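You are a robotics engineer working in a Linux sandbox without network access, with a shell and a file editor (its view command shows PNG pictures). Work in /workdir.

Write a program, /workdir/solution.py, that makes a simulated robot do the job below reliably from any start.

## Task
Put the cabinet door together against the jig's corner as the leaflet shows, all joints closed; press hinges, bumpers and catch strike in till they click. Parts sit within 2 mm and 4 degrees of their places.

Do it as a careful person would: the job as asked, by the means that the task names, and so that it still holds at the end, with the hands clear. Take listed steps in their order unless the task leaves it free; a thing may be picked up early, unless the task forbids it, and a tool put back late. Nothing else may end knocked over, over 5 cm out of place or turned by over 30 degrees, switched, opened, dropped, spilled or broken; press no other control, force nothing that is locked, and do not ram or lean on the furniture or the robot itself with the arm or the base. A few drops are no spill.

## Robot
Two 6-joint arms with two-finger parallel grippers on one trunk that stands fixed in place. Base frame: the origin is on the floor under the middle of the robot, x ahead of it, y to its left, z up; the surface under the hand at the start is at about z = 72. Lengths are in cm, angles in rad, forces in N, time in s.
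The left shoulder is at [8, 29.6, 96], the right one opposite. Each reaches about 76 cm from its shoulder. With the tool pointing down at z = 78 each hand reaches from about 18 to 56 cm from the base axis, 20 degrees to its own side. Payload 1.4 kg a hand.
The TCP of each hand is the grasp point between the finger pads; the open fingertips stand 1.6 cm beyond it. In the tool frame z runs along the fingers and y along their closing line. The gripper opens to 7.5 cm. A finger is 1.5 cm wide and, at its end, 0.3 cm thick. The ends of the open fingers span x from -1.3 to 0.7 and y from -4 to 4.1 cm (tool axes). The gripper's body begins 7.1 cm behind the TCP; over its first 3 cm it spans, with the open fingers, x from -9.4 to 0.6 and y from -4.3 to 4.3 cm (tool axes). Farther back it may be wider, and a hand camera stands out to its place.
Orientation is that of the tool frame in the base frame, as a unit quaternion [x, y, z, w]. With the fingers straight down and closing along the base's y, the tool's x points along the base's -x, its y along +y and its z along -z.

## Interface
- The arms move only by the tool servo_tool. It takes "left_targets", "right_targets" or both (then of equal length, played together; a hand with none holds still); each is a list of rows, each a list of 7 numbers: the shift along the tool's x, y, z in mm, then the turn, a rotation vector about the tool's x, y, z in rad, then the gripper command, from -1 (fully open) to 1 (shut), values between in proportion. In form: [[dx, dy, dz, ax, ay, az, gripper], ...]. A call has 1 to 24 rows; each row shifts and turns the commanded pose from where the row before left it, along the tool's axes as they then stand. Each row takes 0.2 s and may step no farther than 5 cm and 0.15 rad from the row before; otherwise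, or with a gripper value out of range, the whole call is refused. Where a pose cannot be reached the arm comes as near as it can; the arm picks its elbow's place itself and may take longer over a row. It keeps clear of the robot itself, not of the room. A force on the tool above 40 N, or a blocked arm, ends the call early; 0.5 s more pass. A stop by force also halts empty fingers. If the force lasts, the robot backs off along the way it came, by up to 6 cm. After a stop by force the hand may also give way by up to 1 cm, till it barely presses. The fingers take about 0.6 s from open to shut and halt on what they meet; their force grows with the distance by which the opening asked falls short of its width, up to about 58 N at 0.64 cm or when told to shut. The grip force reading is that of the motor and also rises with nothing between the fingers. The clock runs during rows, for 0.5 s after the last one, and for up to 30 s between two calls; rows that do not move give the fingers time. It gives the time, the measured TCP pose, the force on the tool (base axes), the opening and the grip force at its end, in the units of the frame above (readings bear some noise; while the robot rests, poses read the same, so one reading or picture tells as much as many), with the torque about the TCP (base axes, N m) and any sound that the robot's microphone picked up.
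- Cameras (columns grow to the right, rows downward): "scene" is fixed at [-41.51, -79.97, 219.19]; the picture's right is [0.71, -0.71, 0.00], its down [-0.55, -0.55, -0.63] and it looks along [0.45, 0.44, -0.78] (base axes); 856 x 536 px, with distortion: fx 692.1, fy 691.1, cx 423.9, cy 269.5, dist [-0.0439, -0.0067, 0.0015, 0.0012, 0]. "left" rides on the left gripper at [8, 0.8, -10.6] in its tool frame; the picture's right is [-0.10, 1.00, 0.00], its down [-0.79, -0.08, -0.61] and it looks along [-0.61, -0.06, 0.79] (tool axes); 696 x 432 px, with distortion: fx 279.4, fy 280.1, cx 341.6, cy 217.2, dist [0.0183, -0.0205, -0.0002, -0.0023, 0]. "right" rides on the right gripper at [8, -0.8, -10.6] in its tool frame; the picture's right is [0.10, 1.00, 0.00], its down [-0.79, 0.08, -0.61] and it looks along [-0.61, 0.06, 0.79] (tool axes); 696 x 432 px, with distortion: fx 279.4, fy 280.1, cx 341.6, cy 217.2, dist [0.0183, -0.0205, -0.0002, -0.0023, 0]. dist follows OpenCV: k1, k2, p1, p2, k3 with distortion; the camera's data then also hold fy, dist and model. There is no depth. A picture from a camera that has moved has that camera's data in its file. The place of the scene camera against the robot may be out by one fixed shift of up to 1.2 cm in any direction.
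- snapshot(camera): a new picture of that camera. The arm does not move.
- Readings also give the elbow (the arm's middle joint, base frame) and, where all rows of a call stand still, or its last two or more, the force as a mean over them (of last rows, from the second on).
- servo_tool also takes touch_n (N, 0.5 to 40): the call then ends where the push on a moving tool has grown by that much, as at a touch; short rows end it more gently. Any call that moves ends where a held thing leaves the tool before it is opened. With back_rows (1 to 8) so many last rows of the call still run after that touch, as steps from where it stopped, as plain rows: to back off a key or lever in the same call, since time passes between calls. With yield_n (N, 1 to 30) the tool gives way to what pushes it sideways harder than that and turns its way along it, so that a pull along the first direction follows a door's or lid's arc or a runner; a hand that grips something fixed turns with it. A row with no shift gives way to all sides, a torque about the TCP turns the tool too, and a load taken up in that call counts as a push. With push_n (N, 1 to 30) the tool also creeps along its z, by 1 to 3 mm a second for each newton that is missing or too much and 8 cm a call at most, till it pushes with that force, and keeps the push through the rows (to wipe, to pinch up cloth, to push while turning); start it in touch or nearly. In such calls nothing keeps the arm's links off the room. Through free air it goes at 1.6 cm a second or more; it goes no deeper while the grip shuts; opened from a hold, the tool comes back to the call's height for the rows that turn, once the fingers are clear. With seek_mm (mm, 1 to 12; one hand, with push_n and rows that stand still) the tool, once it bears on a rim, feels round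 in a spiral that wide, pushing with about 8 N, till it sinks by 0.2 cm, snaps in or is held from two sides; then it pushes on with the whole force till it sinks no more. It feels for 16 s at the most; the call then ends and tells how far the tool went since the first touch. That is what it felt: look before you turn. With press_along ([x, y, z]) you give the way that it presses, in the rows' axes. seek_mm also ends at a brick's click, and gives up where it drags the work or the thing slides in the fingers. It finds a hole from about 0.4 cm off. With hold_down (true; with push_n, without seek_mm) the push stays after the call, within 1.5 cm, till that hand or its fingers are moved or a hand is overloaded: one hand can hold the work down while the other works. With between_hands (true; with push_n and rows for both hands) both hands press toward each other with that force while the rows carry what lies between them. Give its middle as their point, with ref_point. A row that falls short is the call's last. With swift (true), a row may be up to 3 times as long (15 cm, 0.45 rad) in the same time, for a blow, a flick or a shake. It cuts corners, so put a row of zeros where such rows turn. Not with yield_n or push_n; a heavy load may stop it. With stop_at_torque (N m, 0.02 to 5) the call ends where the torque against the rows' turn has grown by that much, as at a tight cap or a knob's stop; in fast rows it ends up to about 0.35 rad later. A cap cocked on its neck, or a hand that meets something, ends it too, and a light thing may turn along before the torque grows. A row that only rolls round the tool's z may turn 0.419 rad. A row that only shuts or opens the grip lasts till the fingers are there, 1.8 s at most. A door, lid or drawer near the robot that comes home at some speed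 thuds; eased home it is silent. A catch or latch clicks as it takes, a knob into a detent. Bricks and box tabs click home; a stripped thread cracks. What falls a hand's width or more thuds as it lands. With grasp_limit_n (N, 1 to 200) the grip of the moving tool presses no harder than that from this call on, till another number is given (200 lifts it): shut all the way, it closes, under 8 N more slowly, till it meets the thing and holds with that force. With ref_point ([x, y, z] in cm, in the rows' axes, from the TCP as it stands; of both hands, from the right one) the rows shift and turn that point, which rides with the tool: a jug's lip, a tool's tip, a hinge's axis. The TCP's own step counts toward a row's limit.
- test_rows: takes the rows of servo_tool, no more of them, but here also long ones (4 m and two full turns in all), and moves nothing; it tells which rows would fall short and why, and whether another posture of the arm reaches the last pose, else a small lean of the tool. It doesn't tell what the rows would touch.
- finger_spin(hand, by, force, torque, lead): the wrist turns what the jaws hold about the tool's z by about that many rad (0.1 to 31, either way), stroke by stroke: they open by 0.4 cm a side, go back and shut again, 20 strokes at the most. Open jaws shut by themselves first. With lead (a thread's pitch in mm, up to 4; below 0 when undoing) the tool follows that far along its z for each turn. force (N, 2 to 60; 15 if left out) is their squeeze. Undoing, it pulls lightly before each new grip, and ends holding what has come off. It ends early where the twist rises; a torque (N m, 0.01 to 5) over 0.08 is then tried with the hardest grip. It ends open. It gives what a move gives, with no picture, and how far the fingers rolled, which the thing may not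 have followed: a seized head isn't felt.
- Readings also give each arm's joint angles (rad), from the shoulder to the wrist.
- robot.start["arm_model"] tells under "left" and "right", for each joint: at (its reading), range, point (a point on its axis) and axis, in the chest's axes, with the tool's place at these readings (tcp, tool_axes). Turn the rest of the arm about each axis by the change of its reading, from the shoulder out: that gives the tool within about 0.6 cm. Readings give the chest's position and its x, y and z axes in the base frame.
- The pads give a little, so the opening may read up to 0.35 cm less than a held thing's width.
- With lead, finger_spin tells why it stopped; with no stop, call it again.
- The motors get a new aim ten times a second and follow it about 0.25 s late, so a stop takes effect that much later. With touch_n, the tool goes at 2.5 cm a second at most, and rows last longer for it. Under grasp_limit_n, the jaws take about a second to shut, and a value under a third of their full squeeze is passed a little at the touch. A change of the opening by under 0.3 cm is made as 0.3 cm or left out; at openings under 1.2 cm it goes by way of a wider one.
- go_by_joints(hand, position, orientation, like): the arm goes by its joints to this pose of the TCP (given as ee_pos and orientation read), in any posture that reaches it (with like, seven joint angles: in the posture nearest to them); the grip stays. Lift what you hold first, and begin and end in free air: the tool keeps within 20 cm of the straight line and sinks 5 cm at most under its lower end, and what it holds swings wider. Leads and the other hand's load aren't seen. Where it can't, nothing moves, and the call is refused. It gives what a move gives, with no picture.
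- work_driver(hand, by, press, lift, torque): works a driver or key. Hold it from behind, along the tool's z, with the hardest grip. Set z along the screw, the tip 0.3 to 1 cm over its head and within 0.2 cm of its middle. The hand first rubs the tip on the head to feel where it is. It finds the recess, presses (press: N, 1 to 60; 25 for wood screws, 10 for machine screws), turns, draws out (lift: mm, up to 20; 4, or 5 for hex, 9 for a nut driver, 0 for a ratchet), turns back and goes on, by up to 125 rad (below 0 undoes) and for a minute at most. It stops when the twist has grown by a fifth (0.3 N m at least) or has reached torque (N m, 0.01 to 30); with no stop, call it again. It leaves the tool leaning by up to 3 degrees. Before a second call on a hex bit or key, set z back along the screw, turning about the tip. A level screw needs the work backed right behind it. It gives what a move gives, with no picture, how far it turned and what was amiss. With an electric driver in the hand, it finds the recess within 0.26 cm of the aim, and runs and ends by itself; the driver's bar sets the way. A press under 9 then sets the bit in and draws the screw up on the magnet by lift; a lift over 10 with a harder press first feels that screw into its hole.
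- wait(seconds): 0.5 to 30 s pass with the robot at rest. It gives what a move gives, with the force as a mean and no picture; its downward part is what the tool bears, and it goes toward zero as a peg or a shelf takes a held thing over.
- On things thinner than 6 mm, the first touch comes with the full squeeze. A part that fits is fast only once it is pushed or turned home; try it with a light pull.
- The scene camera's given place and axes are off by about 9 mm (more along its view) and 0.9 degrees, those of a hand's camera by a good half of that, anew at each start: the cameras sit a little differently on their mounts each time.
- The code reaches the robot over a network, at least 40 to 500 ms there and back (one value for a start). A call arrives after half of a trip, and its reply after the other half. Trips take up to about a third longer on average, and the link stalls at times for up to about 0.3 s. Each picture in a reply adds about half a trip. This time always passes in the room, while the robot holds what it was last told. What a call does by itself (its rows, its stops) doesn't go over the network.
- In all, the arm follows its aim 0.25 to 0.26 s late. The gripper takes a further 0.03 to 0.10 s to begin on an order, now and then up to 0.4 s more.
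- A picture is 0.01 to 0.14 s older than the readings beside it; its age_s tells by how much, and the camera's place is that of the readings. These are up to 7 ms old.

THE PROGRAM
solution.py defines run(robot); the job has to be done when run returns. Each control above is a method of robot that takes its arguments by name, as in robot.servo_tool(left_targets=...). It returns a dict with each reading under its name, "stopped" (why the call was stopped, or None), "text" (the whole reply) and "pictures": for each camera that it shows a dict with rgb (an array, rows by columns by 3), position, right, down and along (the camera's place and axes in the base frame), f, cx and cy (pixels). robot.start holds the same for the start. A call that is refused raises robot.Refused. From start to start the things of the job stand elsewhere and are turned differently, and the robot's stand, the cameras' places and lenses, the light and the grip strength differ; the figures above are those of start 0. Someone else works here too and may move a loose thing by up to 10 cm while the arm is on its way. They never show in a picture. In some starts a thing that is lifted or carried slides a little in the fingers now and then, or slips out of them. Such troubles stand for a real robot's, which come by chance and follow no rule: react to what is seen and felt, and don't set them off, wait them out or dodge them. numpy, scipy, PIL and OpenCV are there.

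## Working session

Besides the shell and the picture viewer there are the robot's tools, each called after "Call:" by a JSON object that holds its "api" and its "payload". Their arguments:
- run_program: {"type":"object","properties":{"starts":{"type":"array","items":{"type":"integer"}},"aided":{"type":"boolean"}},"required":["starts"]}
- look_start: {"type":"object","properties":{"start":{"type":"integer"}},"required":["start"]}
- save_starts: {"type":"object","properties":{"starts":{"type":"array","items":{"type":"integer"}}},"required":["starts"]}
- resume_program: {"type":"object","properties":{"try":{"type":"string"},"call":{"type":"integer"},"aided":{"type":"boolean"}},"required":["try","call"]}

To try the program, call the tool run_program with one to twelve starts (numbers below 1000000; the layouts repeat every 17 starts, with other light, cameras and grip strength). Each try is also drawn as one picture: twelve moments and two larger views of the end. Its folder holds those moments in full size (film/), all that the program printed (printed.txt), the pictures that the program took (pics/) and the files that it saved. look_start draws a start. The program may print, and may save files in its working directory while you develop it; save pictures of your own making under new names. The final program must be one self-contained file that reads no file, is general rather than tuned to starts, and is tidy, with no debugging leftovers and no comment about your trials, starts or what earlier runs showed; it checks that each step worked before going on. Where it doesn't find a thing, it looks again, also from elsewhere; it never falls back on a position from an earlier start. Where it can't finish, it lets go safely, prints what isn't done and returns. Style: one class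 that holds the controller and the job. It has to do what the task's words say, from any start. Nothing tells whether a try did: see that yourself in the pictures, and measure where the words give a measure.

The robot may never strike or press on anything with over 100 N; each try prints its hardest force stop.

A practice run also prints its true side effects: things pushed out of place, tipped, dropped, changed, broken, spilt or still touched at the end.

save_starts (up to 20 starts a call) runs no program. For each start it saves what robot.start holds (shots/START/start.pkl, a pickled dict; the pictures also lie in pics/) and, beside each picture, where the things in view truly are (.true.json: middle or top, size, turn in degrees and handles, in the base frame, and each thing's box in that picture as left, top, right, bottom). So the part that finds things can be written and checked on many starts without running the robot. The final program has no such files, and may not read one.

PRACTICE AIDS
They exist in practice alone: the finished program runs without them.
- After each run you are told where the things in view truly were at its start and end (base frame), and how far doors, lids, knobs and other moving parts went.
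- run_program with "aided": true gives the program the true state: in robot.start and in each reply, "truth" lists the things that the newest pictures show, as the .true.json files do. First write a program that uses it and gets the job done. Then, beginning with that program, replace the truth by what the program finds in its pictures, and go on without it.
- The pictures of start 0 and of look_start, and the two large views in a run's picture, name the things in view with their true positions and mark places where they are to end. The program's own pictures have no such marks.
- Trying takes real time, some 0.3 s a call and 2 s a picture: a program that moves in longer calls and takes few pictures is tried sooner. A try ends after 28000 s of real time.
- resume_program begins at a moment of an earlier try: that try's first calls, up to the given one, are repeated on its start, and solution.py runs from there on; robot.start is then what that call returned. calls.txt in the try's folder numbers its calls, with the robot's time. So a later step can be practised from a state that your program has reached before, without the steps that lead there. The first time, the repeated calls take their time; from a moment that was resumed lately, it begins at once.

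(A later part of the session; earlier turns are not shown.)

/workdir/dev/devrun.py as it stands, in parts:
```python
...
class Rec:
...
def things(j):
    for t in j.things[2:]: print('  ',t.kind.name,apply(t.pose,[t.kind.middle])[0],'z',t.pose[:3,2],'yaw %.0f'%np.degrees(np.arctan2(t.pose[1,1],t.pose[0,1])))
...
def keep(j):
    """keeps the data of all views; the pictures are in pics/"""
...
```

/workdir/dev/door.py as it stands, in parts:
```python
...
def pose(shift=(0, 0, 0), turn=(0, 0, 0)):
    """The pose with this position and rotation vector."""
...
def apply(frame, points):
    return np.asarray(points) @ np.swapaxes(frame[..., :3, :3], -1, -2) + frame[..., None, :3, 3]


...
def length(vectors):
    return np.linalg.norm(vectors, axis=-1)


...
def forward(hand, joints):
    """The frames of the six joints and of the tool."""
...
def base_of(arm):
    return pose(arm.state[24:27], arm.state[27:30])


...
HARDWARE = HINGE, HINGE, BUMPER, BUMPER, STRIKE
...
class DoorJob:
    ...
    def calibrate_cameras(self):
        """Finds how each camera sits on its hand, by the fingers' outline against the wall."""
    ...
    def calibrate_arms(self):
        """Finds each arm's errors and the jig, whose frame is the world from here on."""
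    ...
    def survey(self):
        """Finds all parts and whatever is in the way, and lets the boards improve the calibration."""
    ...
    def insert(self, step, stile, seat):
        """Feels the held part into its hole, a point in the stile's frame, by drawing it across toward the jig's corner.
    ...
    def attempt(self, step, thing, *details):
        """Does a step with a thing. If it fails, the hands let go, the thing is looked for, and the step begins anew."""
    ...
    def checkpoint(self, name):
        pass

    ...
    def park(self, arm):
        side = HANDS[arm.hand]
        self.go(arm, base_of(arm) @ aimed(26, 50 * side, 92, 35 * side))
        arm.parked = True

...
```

```bash
cd /workdir; for r in runs/042_start*; do echo $r; grep "plan bumper" $r/printed.txt | grep GOAL | cut -c1-200 | tail -4; done
```

```text
runs/042_start100
[2452] plan bumper l 28.6 = 15.8+2.3+10.6+0.0 GOAL [-22.6 -25.7   2.3] 1.0 z [ 0.65 -0.28 -0.71] [ 0.03  0.71 -0.71] cam -0.7 0.7 w 1.4 1.1 
[2703] plan bumper l 31.7 = 18.8+2.3+10.6+0.0 GOAL [-22.4 -25.6   2.3] 1.0 z [ 0.64 -0.29 -0.71] [ 0.02  0.71 -0.71] cam -0.7 0.7 w 1.4 1.1 
[3094] plan bumper r 19.4 = 2.5+2.1+14.8+0.0 GOAL [-22.3 -25.6   2.3] 1.0 z [ 0.   -0.61 -0.79] [-0.37  0.7  -0.61] cam 0.6 -0.8 w 1.4 0.6 
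[3125] plan bumper r 19.4 = 2.6+2.1+14.8+0.0 GOAL [-22.3 -25.6   2.3] 1.0 z [-0.01 -0.61 -0.79] [-0.37  0.7  -0.61] cam 0.6 -0.8 w 1.4 1.1 
runs/042_start101
[1550] plan bumper l inf = inf+2.7+inf+0.0 GOAL [-21.   -2.6   1.9] 1.0 z [-0.93  0.36  0.  ] [0. 0. 1.] cam 0.0 0.0 w 1.4 0.6 
[1550] plan bumper l inf = inf+2.7+inf+0.0 GOAL [-21.   -2.6   1.9] 1.0 z [-0.72  0.7   0.  ] [0. 0. 1.] cam 0.0 0.0 w 1.4 0.6 
[1619] plan bumper l 23.5 = 12.8+2.3+8.4+0.0 GOAL [-21.   -2.6   2.3] 1.0 z [ 0.61 -0.36 -0.71] [-0.18 -0.68 -0.71] cam -0.7 0.7 w 1.4 1.1 
[1790] plan bumper r 19.3 = 2.1+2.1+15.1+0.0 GOAL [-21.3 -25.5   2.3] 1.0 z [ 0.    0.61 -0.79] [-0.2   0.77 -0.61] cam 0.6 -0.8 w 1.4 1.1 
runs/042_start85
[1570] plan bumper l inf = inf+2.7+inf+0.0 GOAL [-21.   -2.5   1.9] 1.0 z [-0.62 -0.78  0.  ] [0. 0. 1.] cam 0.0 0.0 w 1.4 0.6 
[1634] plan bumper l 24.8 = 14.1+2.3+8.4+0.0 GOAL [-21.   -2.5   2.3] 1.0 z [ 0.71  0.   -0.71] [-0.36 -0.61 -0.71] cam -0.7 0.7 w 1.4 0.6 
[1796] plan bumper r 19.3 = 2.1+2.1+15.1+0.0 GOAL [-21.3 -25.6   2.3] 1.0 z [ 0.01  0.61 -0.79] [-0.39  0.69 -0.61] cam 0.6 -0.8 w 1.4 1.1 
[1981] plan bumper r 21.9 = 4.7+2.1+15.1+0.0 GOAL [-21.2 -25.4   2.3] 1.0 z [-0.03  0.61 -0.79] [-0.39  0.69 -0.61] cam 0.6 -0.8 w 1.4 1.9 
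runs/042_start86
[1808] plan bumper l inf = inf+2.7+inf+0.0 GOAL [-21.2  -2.1   1.9] 1.0 z [-0.5   0.86  0.  ] [0. 0. 1.] cam 0.0 0.0 w 1.4 0.6 
[1808] plan bumper l inf = inf+2.7+inf+0.0 GOAL [-21.2  -2.1   1.9] 1.0 z [-0.19 -0.98  0.  ] [0. 0. 1.] cam 0.0 0.0 w 1.4 0.6 
[1886] plan bumper l 20.5 = 3.1+2.1+15.3+0.0 GOAL [-21.2  -2.1   2.3] 1.0 z [ 0.53  0.31 -0.79] [-0.21 -0.77 -0.61] cam 0.6 -0.8 w 1.4 1.1 
[2075] plan bumper r 19.9 = 2.7+2.1+15.1+0.0 GOAL [-21.5 -25.6   2.3] 1.0 z [-0.3   0.53 -0.79] [ 0.    0.79 -0.61] cam 0.6 -0.8 w 1.4 1.1 
runs/042_start88
runs/042_start89
[1774] plan bumper l 21.1 = 4.2+2.1+14.8+0.0 GOAL [-21.2  -2.4   2.3] 1.0 z [ 0.53  0.3  -0.79] [-0.21 -0.76 -0.61] cam 0.6 -0.8 w 1.4 1.1 
[1907] plan bumper l 20.1 = 6.7+2.3+11.1+0.0 GOAL [-21.3  -2.5   2.3] 1.0 z [-0.02 -0.71 -0.71] [-0.18 -0.68 -0.71] cam 0.7 -0.7 w 1.4 0.6 
[1918] plan bumper l 19.6 = 6.2+2.3+11.1+0.0 GOAL [-21.3  -2.5   2.3] 1.0 z [-0.23 -0.67 -0.71] [-0.18 -0.68 -0.71] cam 0.7 -0.7 w 1.4 1.1 
[2112] plan bumper r 19.5 = 2.3+2.1+15.2+0.0 GOAL [-21.4 -25.6   2.3] 1.0 z [-0.54  0.29 -0.79] [-0.    0.79 -0.61] cam 0.6 -0.8 w 1.4 1.9 
runs/042_start90
[1727] plan bumper l inf = inf+2.7+inf+0.0 GOAL [-21.2  -2.6   1.9] 1.0 z [-1. -0.  0.] [0. 0. 1.] cam 0.0 0.0 w 1.4 0.6 
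[1727] plan bumper l inf = inf+2.7+inf+0.0 GOAL [-21.2  -2.6   1.9] 1.0 z [ 0.96 -0.26  0.  ] [0. 0. 1.] cam 0.0 0.0 w 1.4 0.6 
[1727] plan bumper l 23.6 = 12.9+2.3+8.4+0.0 GOAL [-21.2  -2.6   2.3] 1.0 z [ 0.71  0.   -0.71] [-0.18 -0.68 -0.71] cam -0.7 0.7 w 1.4 1.1 
[1936] plan bumper r 19.3 = 2.1+2.1+15.1+0.0 GOAL [-21.3 -25.5   2.3] 1.0 z [-0.31  0.53 -0.79] [-0.2   0.77 -0.61] cam 0.6 -0.8 w 1.4 1.9 
runs/042_start91
runs/042_start99
[1588] plan bumper l inf = inf+2.7+inf+0.0 GOAL [-21.1  -2.5   1.9] 1.0 z [-0.5   0.87  0.  ] [-0.  0.  1.] cam 0.0 0.0 w 1.4 0.6 
[1588] plan bumper l inf = inf+2.7+inf+0.0 GOAL [-21.1  -2.5   1.9] 1.0 z [-0.5   0.87  0.  ] [-0.  0.  1.] cam 0.0 0.0 w 1.4 0.6 
[1588] plan bumper l 23.7 = 13.0+2.3+8.4+0.0 GOAL [-21.1  -2.5   2.3] 1.0 z [ 0.35 -0.61 -0.71] [-0.18 -0.68 -0.71] cam -0.7 0.7 w 1.4 1.1 
[1775] plan bumper r 19.4 = 2.2+2.1+15.1+0.0 GOAL [-21.4 -25.5   2.3] 1.0 z [-0.53  0.31 -0.79] [-0.2   0.77 -0.61] cam 0.6 -0.8 w 1.4 1.9 
```

```bash
cd /workdir; cat > solution.py <<'E'
import sys; sys.path.insert(0,'/workdir/dev')
from devrun import *
def run(robot):
    j=DoorJob(Rec(robot)); keep(j); LIMIT[0]=1500
    n=int(os.getcwd().split('start')[-1])%17
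    try:
        j.calibrate_cameras(); j.calibrate_arms(); j.survey(); j.checkpoint('cal')
        def radial(t):
            m=apply(t.pose,[t.kind.middle])[0]
            return min(length((m-(base_of(a)@forward(a.hand,a.joints)[0])[:3,3])[:2]) for a in j.arms)
        hw=sorted([t for t in j.things if t.kind in HARDWARE],key=radial)[::-1]
        print([(t.kind.name,round(radial(t),1)) for t in hw])
        for t in hw[:3]:
            print('###',t.kind.name,round(radial(t),1),t.pose[:3,3],t.pose[:3,2])
            try:
                if radial(t)>63: j.attempt(j.put_aside,t)
            except RuntimeError as e: print('ERR',e)
            print('###>',t.kind.name,round(radial(t),1),t.pose[:3,3],t.pose[:3,2])
        for a in j.arms: j.park(a)
    except (Exception,Late): traceback.print_exc(file=sys.stdout)
    things(j);print('\n'*40+'END')
E
cat dev/devrun.py
```

```text
import os; os.environ['OPENBLAS_NUM_THREADS']='1'
import pickle,time,sys,io,json,zlib
import numpy as np,cv2
cv2.setNumThreads(1)
import door
from door import *
np.set_printoptions(precision=2,suppress=True,linewidth=220)
KINDS={v.name:v for v in vars(door).values() if isinstance(v,SimpleNamespace) and hasattr(v,'pieces')}
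T0=time.time();LIMIT=[7500];SEEN={}
class Late(BaseException): pass
class Rec:
    def __init__(s,robot,n=0):
        s._r=robot; s.start=robot.start; s.Refused=robot.Refused; s.n=n; s.log=[]
    def __getattr__(s,name):
        f=getattr(s._r,name)
        def g(**kw):
            if time.time()-T0>LIMIT[0]: LIMIT[0]=1e9; raise Late
            r=f(**kw); s.n+=1
            odd=[l for l in r.get('text','').split('\n') if l and name!='snapshot' and not l.startswith(('stops so far','left_','right_','chest ','time'))]
            odd=[l for l in odd if SEEN.setdefault(l[:14],[]).append(0) or len(SEEN[l[:14]])<3 or any(w in l for w in ('heard','stopped','reach','commanded','short'))]
            if odd: print('  [%s] TEXT'%r.get('time'),' | '.join(odd)[:300])
            return r
        return g
class P(pickle.Pickler):
    def persistent_id(s,o):
        if isinstance(o,SimpleNamespace) and hasattr(o,'pieces') and KINDS.get(getattr(o,'name',0)) is o: return o.name
        if isinstance(o,Rec): return 'robot'
class U(pickle.Unpickler):
    def persistent_load(s,i): return None if i=='robot' else KINDS[i]
def dump(o,f):
    with open(f,'wb') as h: P(h).dump(o)
def undump(f): return U(open(f,'rb')).load()
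def save(job,name):
    d=dict(job.__dict__); d.pop('troubles'); d['reply']={k:v for k,v in d['reply'].items() if k!='pictures'}
    if name!='cal':
        for a in job.arms: a.views=[]
    dump((job.robot.n,d),f'ck_{name}.pkl'); print('CHECKPOINT',name,'call',job.robot.n,'t',job.reply.get('time'))
def restore(path,robot,cls=DoorJob):
    n,d=undump(path); job=cls.__new__(cls); job.__dict__.update(d); job.robot=Rec(robot,n) if robot is not None else None
    for a in job.arms:
        for k,v in dict(force=np.zeros(3),point=FINGERTIP,origin=None).items(): a.__dict__.setdefault(k,v)
    job.__dict__.setdefault('clicks',0); job.__dict__.setdefault('pops',0); job.__dict__.setdefault('step',None)
    job.__dict__.setdefault('anchors',job.things[:1])
    for t in job.things: t.__dict__.setdefault('riders',[]); t.__dict__.setdefault('home',False); t.__dict__.setdefault('tried',[]); t.__dict__.setdefault('clicked',False)
    for t in job.things:
        if 'goal' not in t.__dict__: t.goal=min((g for k,g,_,_ in DOOR if k is t.kind),key=lambda g:length((g-t.pose)[:3,3]),default=None) if t.home else None
    job.troubles=(RuntimeError,ValueError,cv2.error)+((robot.Refused,) if robot is not None else ())
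    if robot is not None: job.read(robot.start)
    return job
def layout(robot):
    """which of the 17 layouts, by the folder's name"""
    i=int(os.getcwd().split('start')[-1])%17
    return i,pickle.load(open('/workdir/dev/lay.pkl','rb'))[i]
def things(j):
    for t in j.things[2:]: print('  ',t.kind.name,apply(t.pose,[t.kind.middle])[0],'z',t.pose[:3,2],'yaw %.0f'%np.degrees(np.arctan2(t.pose[1,1],t.pose[0,1])))
def door7(robot):
    j=restore('/workdir/runs/022_start7/ck_d.pkl',robot);k=restore('/workdir/runs/025_start7/ck_cal.pkl',None)
    j.wall=k.wall;j.clutter=k.clutter;j.things+=[t for t in k.things if t.kind.rims is None]
    j.all(CATCH_STILE)[0].pose=pose([-20.25,-14,.95]);j.all(HINGE_STILE)[0].pose=pose([-2.75,-14,.95])
    return j
def ck(j,name): j.read(j.robot.wait(seconds=.5)); save(j,name)
def keep(j):
    """keeps the data of all views; the pictures are in pics/"""
    snap=DoorJob.snapshot
    def s(self,arm):
        v=snap(self,arm)
        with open('views.pkl','ab') as h: P(h).dump(({k:x for k,x in vars(v).items() if k not in('rgb','tones','clear')},arm.bench,arm.mount,[(t.kind,t.pose.copy(),t.home) for t in self.things],self.reply['time']))
        return v
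    DoorJob.snapshot=s
    def note(self,*w):
        print(f"[{self.reply['time']:.0f}]",*w)
        if w[0]=='FAILED' and 'RuntimeError' not in w[1]: traceback.print_exc(file=sys.stdout)
    DoorJob.note=note
    DoorJob.checkpoint=lambda self,name:(ck(self,name),print('  cpu %.0f rss %d'%(time.process_time(),resource.getrusage(0).ru_maxrss//1024)),things(self) if name in('cal','x') else 0)
import resource,glob,traceback
def views(run):
    """[(view,things,time)], pictures loaded on demand by load(view)"""
    out=[];h=open(f'/workdir/runs/{run}/views.pkl','rb')
    pics=sorted(glob.glob(f'/workdir/runs/{run}/pics/*.png'),key=lambda f:int(f.split('/')[-1].split('_')[0]))
    while True:
        try: d,bench,mount,ts,t=U(h).load()
        except EOFError: break
        v=SimpleNamespace(**d,bench=bench,mount=mount,time=t,things=[SimpleNamespace(kind=k,pose=f,home=o,riders=[],tried=[]) for k,f,o in ts]);out.append(v)
    for v,f in zip(out[::-1],pics[::-1]): v.file=f
    return out
def load(v):
    if not hasattr(v,'rgb'):
        v.rgb=cv2.imread(v.file)[:,:,::-1].copy();v.clear=clear_of_gripper(v,v.mount)
        if v.bench is not None: v.tones=toned(v.rgb,v.bench)
    return v
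def whole(robot):
    j=DoorJob(Rec(robot)); keep(j)
    try: j.run()
    except (Exception,Late):
        traceback.print_exc(file=sys.stdout); ck(j,'crash')
    print('\n'*40+'END cpu %.0f wall %.0f'%(time.process_time(),time.time()-T0),'home',''.join(t.kind.name[0] for t in j.things if t.home))
```

Call:
{"api": "run_program", "payload": {"starts": [105,122,104,88]}}

```text
start 105: the program ran to its end; ended at 493 s after 212 calls; force stops 0; side effects: none; picture: runs/044_start105/film.png
truly, at the start (base frame, cm): hinge stile middle [52.5, 35.6, 72.9], turned 2.0 degrees; catch stile middle [47.9, 26.5, 72.9], turned 3.0 degrees; door rail middle [43.9, 45.6, 72.9], turned -95.0 degrees; door rail middle [63.2, 44.6, 72.9], turned -104.0 degrees; door plank middle [52.4, -17.3, 73.2], turned -4.0 degrees; door plank middle [47.7, -24.5, 73.2], turned 1.0 degrees; door plank middle [44.1, -31.8, 73.2], turned -1.0 degrees; cup hinge middle [75.8, -37.7, 73.1], turned -41.0 degrees; cup hinge middle [50.2, -40.2, 73.1], turned -87.0 degrees; press-in bumper middle [47.6, -3.1, 73.3], turned 150.0 degrees; catch strike middle [74.0, -23.3, 72.9], turned -67.0 degrees; press-in bumper middle [59.4, -35.9, 72.7], turned 161.0 degrees; leg socket middle [42.5, -53.5, 74.0], turned -97.0 degrees; leg socket middle [51.5, -53.5, 74.0], turned -82.0 degrees; leg socket middle [42.5, -62.5, 74.0], turned -85.0 degrees; leg socket middle [51.5, -62.5, 74.0], turned -93.0 degrees
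truly, at the end (base frame, cm): hinge stile middle [52.5, 35.6, 72.9], turned 2.0 degrees; catch stile middle [47.9, 26.5, 72.9], turned 3.0 degrees; door rail middle [43.9, 45.6, 72.9], turned -95.0 degrees; door rail middle [63.2, 44.6, 72.9], turned -104.0 degrees; door plank middle [52.4, -17.3, 73.2], turned -4.0 degrees; door plank middle [47.7, -24.5, 73.2], turned 1.0 degrees; door plank middle [44.1, -31.8, 73.2], turned -1.0 degrees; cup hinge middle [65.4, -37.6, 75.9], turned 65.0 degrees; cup hinge middle [50.2, -40.2, 73.1], turned -87.0 degrees; press-in bumper middle [47.6, -3.1, 73.3], turned 150.0 degrees; catch strike middle [74.0, -23.3, 72.9], turned -67.0 degrees; press-in bumper middle [59.4, -35.9, 72.7], turned 161.0 degrees; cabinet leg middle [60.2, -44.8, 75.7], turned -90.0 degrees; cabinet leg middle [60.2, -51.2, 75.7], turned -90.0 degrees; leg socket middle [51.5, -53.5, 74.0], turned -82.0 degrees; cabinet leg middle [60.2, -57.6, 75.7], turned -90.0 degrees
ine 2126, in attempt
    return step(thing, *details)
  File "/workdir/dev/door.py", line 2147, in put_aside
    step = self.fetch(thing, goal, np.zeros(1), aside=True)
  File "/workdir/dev/door.py", line 1834, in fetch
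    self.loosen(thing, goals, count % 3 + (3.5 if thing.kind is HINGE else 1.5))
    ~~~~~~~~~~~^^^^^^^^^^^^^^^^^^^^^^^^^^^^^^^^^^^^^^^^^^^^^^^^^^^^^^^^^^^^^^^^^
  File "/workdir/dev/door.py", line 1865, in loosen
    self.find_again(thing)
    ~~~~~~~~~~~~~~~^^^^^^^
  File "/workdir/dev/door.py", line 1484, in find_again
    views = self.look(middle, viewing_distance(kind) + 2, 2)
  File "/workdir/dev/door.py", line 1556, in look
    self.travel(self.arms[side], stands[best])
    ~~~~~~~~~~~^^^^^^^^^^^^^^^^^^^^^^^^^^^^^^^
  File "/workdir/dev/door.py", line 1517, in travel
    self.go(arm, goal)
    ~~~~~~~^^^^^^^^^^^
  File "/workdir/dev/door.py", line 1523, in go
    free = self.move((arm, *route(arm, self.relief(), goal, load)[1:]), pace=2.5 if arm.held else 4)
  File "/workdir/dev/door.py", line 1315, in move
    return self.play(*((arm, reachable_steps(arm.command, path)) for arm, path in moves), **options)
           ~~~~~~~~~^^^^^^^^^^^^^^^^^^^^^^^^^^^^^^^^^^^^^^^^^^^^^^^^^^^^^^^^^^^^^^^^^^^^^^^^^^^^^^^^
  File "/workdir/dev/door.py", line 1264, in play
    self.read(self.robot.servo_tool(**{key: part[first:first + 24] for key, part in rows.items()}, **options))
              ~~~~~~~~~~~~~~~~~~~~~^^^^^^^^^^^^^^^^^^^^^^^^^^^^^^^^^^^^^^^^^^^^^^^^^^^^^^^^^^^^^^^^^^^^^^^^^^
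  File "/workdir/dev/devrun.py", line 17, in g
    if time.time()-T0>LIMIT[0]: LIMIT[0]=1e9; raise Late
                                              ^^^^^^^^^^
devrun.Late
   hinge stile [-9.09 16.54  0.35] z [0. 0. 1.] yaw -178
   catch stile [-13.71   7.46   0.35] z [0. 0. 1.] yaw -177
   rail [-17.6   26.52   0.35] z [0. 0. 1.] yaw 84
   rail [ 1.39 25.4   0.35] z [0. 0. 1.] yaw 75
   plank [-17.72 -50.71   0.86] z [ 0.01 -0.    1.  ] yaw -1
   plank [-14.13 -43.46   0.79] z [ 0.01 -0.01  1.  ] yaw -179
   plank [ -9.43 -36.24   0.64] z [ 0.1  -0.01  1.  ] yaw -4
   block [  5.68 -44.4    0.15] z [0. 0. 1.] yaw 89
   hinge [-11.41 -59.03   0.79] z [-0.97 -0.08 -0.25] yaw 95
   bumper [-13.99 -22.13   0.73] z [ 0.86 -0.51  0.  ] yaw -121
   bumper [ -2.17 -54.69  -0.03] z [ 0.95 -0.32  0.  ] yaw -109
   catch strike [ 12.4  -42.11   0.42] z [0. 0. 1.] yaw 98
   hinge [  1.88 -56.6    0.61] z [ 0.75 -0.59 -0.29] yaw -127








































END

start 122: the program ran to its end; ended at 503 s after 226 calls; force stops 0; side effects: cl leg4 tipped; cl leg4 was pushed out of place; picture: runs/044_start122/film.png
truly, at the start (base frame, cm): hinge stile middle [52.5, 35.6, 72.9], turned 2.0 degrees; catch stile middle [47.9, 26.5, 72.9], turned 3.0 degrees; door rail middle [43.9, 45.7, 72.9], turned -95.0 degrees; door rail middle [63.2, 44.6, 72.9], turned -104.0 degrees; door plank middle [52.4, -17.3, 73.2], turned -4.0 degrees; door plank middle [47.7, -24.5, 73.2], turned 1.0 degrees; door plank middle [44.1, -31.8, 73.2], turned -1.0 degrees; cup hinge middle [75.8, -37.7, 73.1], turned -41.0 degrees; cup hinge middle [50.2, -40.2, 73.1], turned -87.0 degrees; press-in bumper middle [47.6, -3.1, 73.3], turned 150.0 degrees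; catch strike middle [74.0, -23.3, 72.9], turned -67.0 degrees; press-in bumper middle [59.5, -35.8, 72.7], turned 161.0 degrees; leg socket middle [42.5, -53.5, 74.0], turned -97.0 degrees; leg socket middle [51.5, -53.5, 74.0], turned -82.0 degrees; leg socket middle [42.5, -62.5, 74.0], turned -85.0 degrees; leg socket middle [51.5, -62.5, 74.0], turned -93.0 degrees
truly, at the end (base frame, cm): hinge stile middle [52.5, 35.6, 72.9], turned 2.0 degrees; catch stile middle [47.9, 26.5, 72.9], turned 3.0 degrees; door rail middle [43.9, 45.7, 72.9], turned -95.0 degrees; door rail middle [63.2, 44.6, 72.9], turned -104.0 degrees; door plank middle [52.4, -17.3, 73.2], turned -4.0 degrees; door plank middle [47.7, -24.5, 73.2], turned 1.0 degrees; door plank middle [44.1, -31.8, 73.2], turned -1.0 degrees; cup hinge middle [73.4, -34.7, 75.9], turned -10.0 degrees; cup hinge middle [50.2, -40.2, 73.1], turned -87.0 degrees; press-in bumper middle [47.6, -3.1, 73.3], turned 150.0 degrees; catch strike middle [74.0, -23.3, 72.9], turned -67.0 degrees; press-in bumper middle [59.5, -35.8, 72.7], turned 161.0 degrees; cabinet leg middle [58.2, -41.3, 73.6], turned -147.0 degrees; cabinet leg middle [60.2, -51.2, 75.7], turned -90.0 degrees; leg socket middle [51.5, -53.5, 74.0], turned -82.0 degrees; leg socket middle [42.5, -53.5, 74.0], turned -97.0 degrees
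 w 1.7 1.1 
Traceback (most recent call last):
  File "solution.py", line 16, in run
    if radial(t)>63: j.attempt(j.put_aside,t)
                     ~~~~~~~~~^^^^^^^^^^^^^^^
  File "/workdir/dev/door.py", line 2126, in attempt
    return step(thing, *details)
  File "/workdir/dev/door.py", line 2147, in put_aside
    step = self.fetch(thing, goal, np.zeros(1), aside=True)
  File "/workdir/dev/door.py", line 1835, in fetch
    elif self.pick(thing, step):
         ~~~~~~~~~^^^^^^^^^^^^^
  File "/workdir/dev/door.py", line 1756, in pick
    view = self.sight(thing, step)
  File "/workdir/dev/door.py", line 1742, in sight
    self.travel(arm, self.hover(arm, tool, height + higher))
    ~~~~~~~~~~~^^^^^^^^^^^^^^^^^^^^^^^^^^^^^^^^^^^^^^^^^^^^^
  File "/workdir/dev/door.py", line 1517, in travel
    self.go(arm, goal)
    ~~~~~~~^^^^^^^^^^^
  File "/workdir/dev/door.py", line 1523, in go
    free = self.move((arm, *route(arm, self.relief(), goal, load)[1:]), pace=2.5 if arm.held else 4)
  File "/workdir/dev/door.py", line 1315, in move
    return self.play(*((arm, reachable_steps(arm.command, path)) for arm, path in moves), **options)
           ~~~~~~~~~^^^^^^^^^^^^^^^^^^^^^^^^^^^^^^^^^^^^^^^^^^^^^^^^^^^^^^^^^^^^^^^^^^^^^^^^^^^^^^^^
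  File "/workdir/dev/door.py", line 1264, in play
    self.read(self.robot.servo_tool(**{key: part[first:first + 24] for key, part in rows.items()}, **options))
              ~~~~~~~~~~~~~~~~~~~~~^^^^^^^^^^^^^^^^^^^^^^^^^^^^^^^^^^^^^^^^^^^^^^^^^^^^^^^^^^^^^^^^^^^^^^^^^^
  File "/workdir/dev/devrun.py", line 17, in g
    if time.time()-T0>LIMIT[0]: LIMIT[0]=1e9; raise Late
                                              ^^^^^^^^^^
devrun.Late
   hinge stile [-9.12 16.57  0.35] z [0. 0. 1.] yaw -178
   catch stile [-13.72   7.48   0.35] z [0. 0. 1.] yaw -177
   rail [-17.62  26.52   0.35] z [0. 0. 1.] yaw 84
   rail [ 1.36 25.44  0.35] z [0. 0. 1.] yaw 75
   plank [-17.74 -50.75   0.89] z [ 0.02 -0.01  1.  ] yaw -2
   plank [-14.13 -43.49   0.79] z [ 0.02 -0.02  1.  ] yaw -179
   plank [ -9.42 -36.28   0.62] z [ 0.1  -0.02  1.  ] yaw 177
   block [  5.63 -44.44   0.15] z [0. 0. 1.] yaw 89
   hinge [-11.48 -59.06   0.99] z [-0.97 -0.07 -0.24] yaw 94
   bumper [-14.04 -22.14   0.79] z [ 0.85 -0.52  0.  ] yaw -121
   bumper [ -2.31 -54.71   0.03] z [ 0.96 -0.29  0.  ] yaw -107
   catch strike [ 12.43 -42.13   0.36] z [0. 0. 1.] yaw 90
   hinge [ -3.93 -59.5    3.33] z [0.02 0.01 1.  ] yaw -57








































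END

start 104: the program ran to its end; ended at 464 s after 185 calls; force stops 0; side effects: none; picture: runs/044_start104/film.png
truly, at the start (base frame, cm): hinge stile middle [42.9, 35.7, 72.9], turned 2.0 degrees; catch stile middle [43.4, 27.8, 72.9], turned -1.0 degrees; door rail middle [35.1, 45.3, 72.9], turned -87.0 degrees; door rail middle [65.5, 42.3, 72.9], turned -124.0 degrees; door plank middle [38.8, -16.7, 73.2], turned 6.0 degrees; door plank middle [38.3, -24.7, 73.2], turned -2.0 degrees; door plank middle [41.3, -31.6, 73.2], turned 0.0 degrees; cup hinge middle [56.0, -22.8, 73.1], turned -28.0 degrees; cup hinge middle [46.8, -39.9, 73.1], turned -79.0 degrees; catch strike middle [54.2, 2.8, 73.5], turned -102.0 degrees; press-in bumper middle [49.9, -8.3, 73.3], turned -131.0 degrees; leg socket middle [37.5, -53.5, 74.0], turned -97.0 degrees; leg socket middle [46.5, -53.5, 74.0], turned -82.0 degrees; leg socket middle [37.5, -62.5, 74.0], turned -85.0 degrees; cabinet leg middle [55.2, -44.8, 75.7], turned -90.0 degrees; leg socket middle [46.5, -62.5, 74.0], turned -93.0 degrees
truly, at the end (base frame, cm): hinge stile middle [42.9, 35.7, 72.9], turned 2.0 degrees; catch stile middle [43.4, 27.8, 72.9], turned -1.0 degrees; door rail middle [35.1, 45.3, 72.9], turned -87.0 degrees; door rail middle [65.5, 42.3, 72.9], turned -124.0 degrees; door plank middle [38.8, -16.7, 73.2], turned 6.0 degrees; door plank middle [38.3, -24.7, 73.2], turned -2.0 degrees; door plank middle [41.3, -31.6, 73.2], turned 0.0 degrees; cup hinge middle [56.0, -22.8, 73.1], turned -28.0 degrees; cup hinge middle [46.8, -39.9, 73.1], turned -79.0 degrees; press-in bumper middle [37.7, -36.7, 72.7], turned 146.0 degrees; catch strike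 middle [54.2, 2.8, 73.5], turned -102.0 degrees; press-in bumper middle [49.9, -8.3, 73.3], turned -131.0 degrees; leg socket middle [37.5, -53.5, 74.0], turned -97.0 degrees; leg socket middle [37.5, -62.5, 74.0], turned -85.0 degrees; leg socket middle [46.5, -53.5, 74.0], turned -82.0 degrees; leg socket middle [46.5, -62.5, 74.0], turned -93.0 degrees
0.79 0.55 [-0.25  0.07  0.    0.   -0.    0.18] [  9.69 -33.52   0.15]
[341]  touched -0.13762287309699417 0.84561557 [ 0.22  1.07  1.31 -0.09  1.33 -0.22]
[349]  dragged [-0.  -8.5  0. ] [-0.91 -4.99 -1.11  0.06  0.02  0.08]
[353]  dragged [-0.  -8.5  0. ] [-0.95 -5.07 -1.02  0.06  0.02  0.08]
[356]  dragged [-0.  -8.5  0. ] [-0.95 -5.1  -1.    0.06  0.02  0.08]
[385] again bumper 0.02 [  8.88 -38.22   0.17]
[385] find bumper 0.8 [ 10.47 -38.86  -0.19] [-1.   -0.09  0.  ]
[385] find bumper 0.01 [ -0.52 -37.83   0.13] [ 0.89 -0.45  0.  ]
[385] find bumper 0.01 [  0.65 -40.95   0.09] [0.15 0.99 0.  ]
[385] find bumper 0.0 [  2.95 -40.1    0.2 ] [-0.08  1.    0.  ]
[385] plan bumper r 38.2 = 7.3+0.9+1.7+28.2 stage [-19.  -55.4   0.1] 0.0 z [ 0.5   0.05 -0.87] [ 0.25  0.43 -0.87] cam -0.5 -0.5 w 1.4 1.1 
[400]   fit bumper 0.72 0.43 [0.05 0.36 0.   0.   0.   0.16] [ 10.52 -38.49   0.1 ]
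[418]  ground -0.08101373432652914
[420]   fit bumper 0.62 0.43 [ 0.16  0.03 -0.05  0.    0.    0.04] [ 10.68 -38.46  -0.03]
[427]  closed 1.41 [-0.03 -0.   -0.02  0.   -0.   -0.  ]
[431]   fit bumper 0.83 0.53 [ 0.09  0.03  0.19 -0.    0.    0.  ] [ 10.75 -38.42   4.15]
[431]  in hand True 1.41 [ 0.98 -0.    1.1 ]
[444]   fit bumper 0.92 0.6 [-0.04 -0.04 -0.11 -0.    0.    0.  ] [-19.04 -55.59   2.98]
[444]  in hand True 1.36 [ 1.09 -0.01  1.05]
[451]  put 0.22 [ 0.04  0.11  0.23  0.01  0.   -0.  ]
###> bumper 31.0 [-18.94 -55.3    0.1 ] [-0.5  -0.86  0.  ]
### catch strike 55.4 [ -2.51 -16.25   0.88] [0. 0. 1.]
###> catch strike 55.4 [ -2.51 -16.25   0.88] [0. 0. 1.]
### hinge 49.0 [  0.56 -39.36   1.46] [-0.45 -0.85 -0.27]
###> hinge 49.0 [  0.56 -39.36   1.46] [-0.45 -0.85 -0.27]
   hinge stile [-13.66  16.72   0.35] z [0. 0. 1.] yaw -179
   catch stile [-13.23   8.78   0.35] z [0. 0. 1.] yaw 179
   rail [-21.39  26.37   0.35] z [0. 0. 1.] yaw 93
   rail [ 8.44 23.08  0.35] z [0. 0. 1.] yaw 55
   plank [-15.43 -50.53   0.8 ] z [ 0.02 -0.    1.  ] yaw -180
   plank [-18.42 -43.6    0.8 ] z [ 0.02 -0.01  1.  ] yaw 178
   plank [-17.84 -35.71   0.76] z [ 0.02 -0.01  1.  ] yaw -174
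   block [  5.73 -44.39   0.15] z [0. 0. 1.] yaw 89
   hinge [ -9.81 -58.71   0.94] z [-0.95 -0.18 -0.25] yaw 101
   hinge [ -0.66 -41.65   0.71] z [-0.45 -0.85 -0.27] yaw 152
   bumper [ -6.81 -27.32   0.67] z [0.63 0.78 0.  ] yaw -39
   catch strike [ -2.51 -16.25   0.98] z [0. 0. 1.] yaw 92
   bumper [-18.99 -55.38   0.1 ] z [-0.5  -0.86  0.  ] yaw 150








































END

start 88: the program ran to its end; ended at 413 s after 197 calls; force stops 0; side effects: none; picture: runs/044_start88/film.png
truly, at the start (base frame, cm): hinge stile middle [52.5, 35.6, 72.9], turned 2.0 degrees; catch stile middle [47.9, 26.5, 72.9], turned 3.0 degrees; door rail middle [43.9, 45.6, 72.9], turned -95.0 degrees; door rail middle [63.2, 44.6, 72.9], turned -104.0 degrees; door plank middle [52.4, -17.3, 73.2], turned -4.0 degrees; door plank middle [47.7, -24.5, 73.2], turned 1.0 degrees; door plank middle [44.1, -31.8, 73.2], turned -1.0 degrees; cup hinge middle [75.8, -37.7, 73.1], turned -41.0 degrees; cup hinge middle [50.2, -40.2, 73.1], turned -87.0 degrees; press-in bumper middle [47.6, -3.1, 73.3], turned 150.0 degrees; catch strike middle [74.0, -23.3, 72.9], turned -67.0 degrees; press-in bumper middle [59.4, -35.9, 72.7], turned 161.0 degrees; leg socket middle [42.5, -53.5, 74.0], turned -97.0 degrees; leg socket middle [51.5, -53.5, 74.0], turned -82.0 degrees; leg socket middle [42.5, -62.5, 74.0], turned -85.0 degrees; leg socket middle [51.5, -62.5, 74.0], turned -93.0 degrees
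truly, at the end (base frame, cm): hinge stile middle [52.5, 35.6, 72.9], turned 2.0 degrees; catch stile middle [47.9, 26.5, 72.9], turned 3.0 degrees; door rail middle [43.9, 45.6, 72.9], turned -95.0 degrees; door rail middle [63.2, 44.6, 72.9], turned -104.0 degrees; door plank middle [52.4, -17.3, 73.2], turned -4.0 degrees; door plank middle [47.7, -24.5, 73.2], turned 1.0 degrees; door plank middle [44.1, -31.8, 73.2], turned -1.0 degrees; cup hinge middle [75.8, -37.7, 73.1], turned -41.0 degrees; cup hinge middle [50.2, -40.2, 73.1], turned -87.0 degrees; press-in bumper middle [47.6, -3.1, 73.3], turned 150.0 degrees; catch strike middle [74.0, -23.3, 72.9], turned -67.0 degrees; press-in bumper middle [59.4, -35.9, 72.7], turned 161.0 degrees; cabinet leg middle [60.2, -44.8, 75.7], turned -90.0 degrees; leg socket middle [42.5, -53.5, 74.0], turned -97.0 degrees; leg socket middle [51.5, -53.5, 74.0], turned -82.0 degrees; cabinet leg middle [60.2, -51.2, 75.7], turned -90.0 degrees
9]
[90] jig right 0.81 [59.46 18.85 72.23]
[171] find hinge stile 0.21 [-6.28  7.83  0.35] [0. 0. 1.]
[171] find hinge stile 0.18 [-17.71   7.15   0.35] [0. 0. 1.]
[171] find hinge stile 0.18 [-7.72 16.57  0.35] [0. 0. 1.]
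[171] find hinge stile 0.17 [-12.14   7.48   0.35] [0. 0. 1.]
[231] find hinge stile 0.23 [-8.09 16.63  0.35] [0. 0. 1.]
[231] find hinge stile 0.21 [-16.07  16.39   0.35] [0. 0. 1.]
[231] find hinge stile 0.21 [-1.64 16.83  0.35] [0. 0. 1.]
[231] find hinge stile 0.18 [-11.7    7.57   0.35] [0. 0. 1.]
[281] restless 0.10630145812735141
[291] find hinge stile 0.99 [-9.03 16.56  0.35] [0. 0. 1.]
[291] find hinge stile 0.22 [-15.48  16.36   0.35] [0. 0. 1.]
[291] find hinge stile 0.17 [-2.89 16.76  0.35] [0. 0. 1.]
[291] find hinge stile 0.11 [-26.78  11.08   0.35] [0. 0. 1.]
[291] find catch stile 0.27 [-28.03  17.85   0.35] [0. 0. 1.]
[291] find catch stile 0.2 [-17.61   7.15   0.35] [0. 0. 1.]
[291] find catch stile 0.17 [-6.35  7.83  0.35] [0. 0. 1.]
[291] find catch stile 0.16 [-12.16   7.48   0.35] [0. 0. 1.]
[354] find catch stile 0.24 [-10.96   7.61   0.35] [0. 0. 1.]
[354] find catch stile 0.24 [-5.59  7.92  0.35] [0. 0. 1.]
[354] find catch stile 0.23 [-16.64   7.29   0.35] [0. 0. 1.]
[354] find catch stile 0.17 [-27.33  13.7    0.35] [0. 0. 1.]
[413] find catch stile 0.26 [-26.69  16.82   0.35] [0. 0. 1.]
[413] find catch stile 0.19 [-26.79  11.02   0.35] [0. 0. 1.]
[413] find catch stile 0.11 [-27.11   5.81   0.35] [0. 0. 1.]
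[413] find catch stile 0.09 [-17.21  24.65   0.35] [0. 0. 1.]
Traceback (most recent call last):
  File "solution.py", line 7, in run
    j.calibrate_cameras(); j.calibrate_arms(); j.survey(); j.checkpoint('cal')
                                               ~~~~~~~~^^
  File "/workdir/dev/door.py", line 1425, in survey
    self.things.append(self.find(kind, views, BENCH_LOW, BENCH_HIGH) or self.search(kind))
                                                                        ~~~~~~~~~~~^^^^^^
  File "/workdir/dev/door.py", line 1479, in search
    raise RuntimeError(f"no {kind.name} is seen")
RuntimeError: no catch stile is seen
   rail [ 1.38 25.44  0.35] z [0. 0. 1.] yaw 75
   plank [-17.69 -50.69   0.82] z [0.02 0.03 1.  ] yaw -1
   plank [-14.14 -43.42   0.75] z [0.01 0.01 1.  ] yaw -179
   plank [ -9.5  -36.18   0.64] z [0.1  0.01 1.  ] yaw 177
   block [  5.64 -44.34   0.15] z [0. 0. 1.] yaw 89
   hinge stile [-9.03 16.56  0.35] z [0. 0. 1.] yaw -178








































END
```

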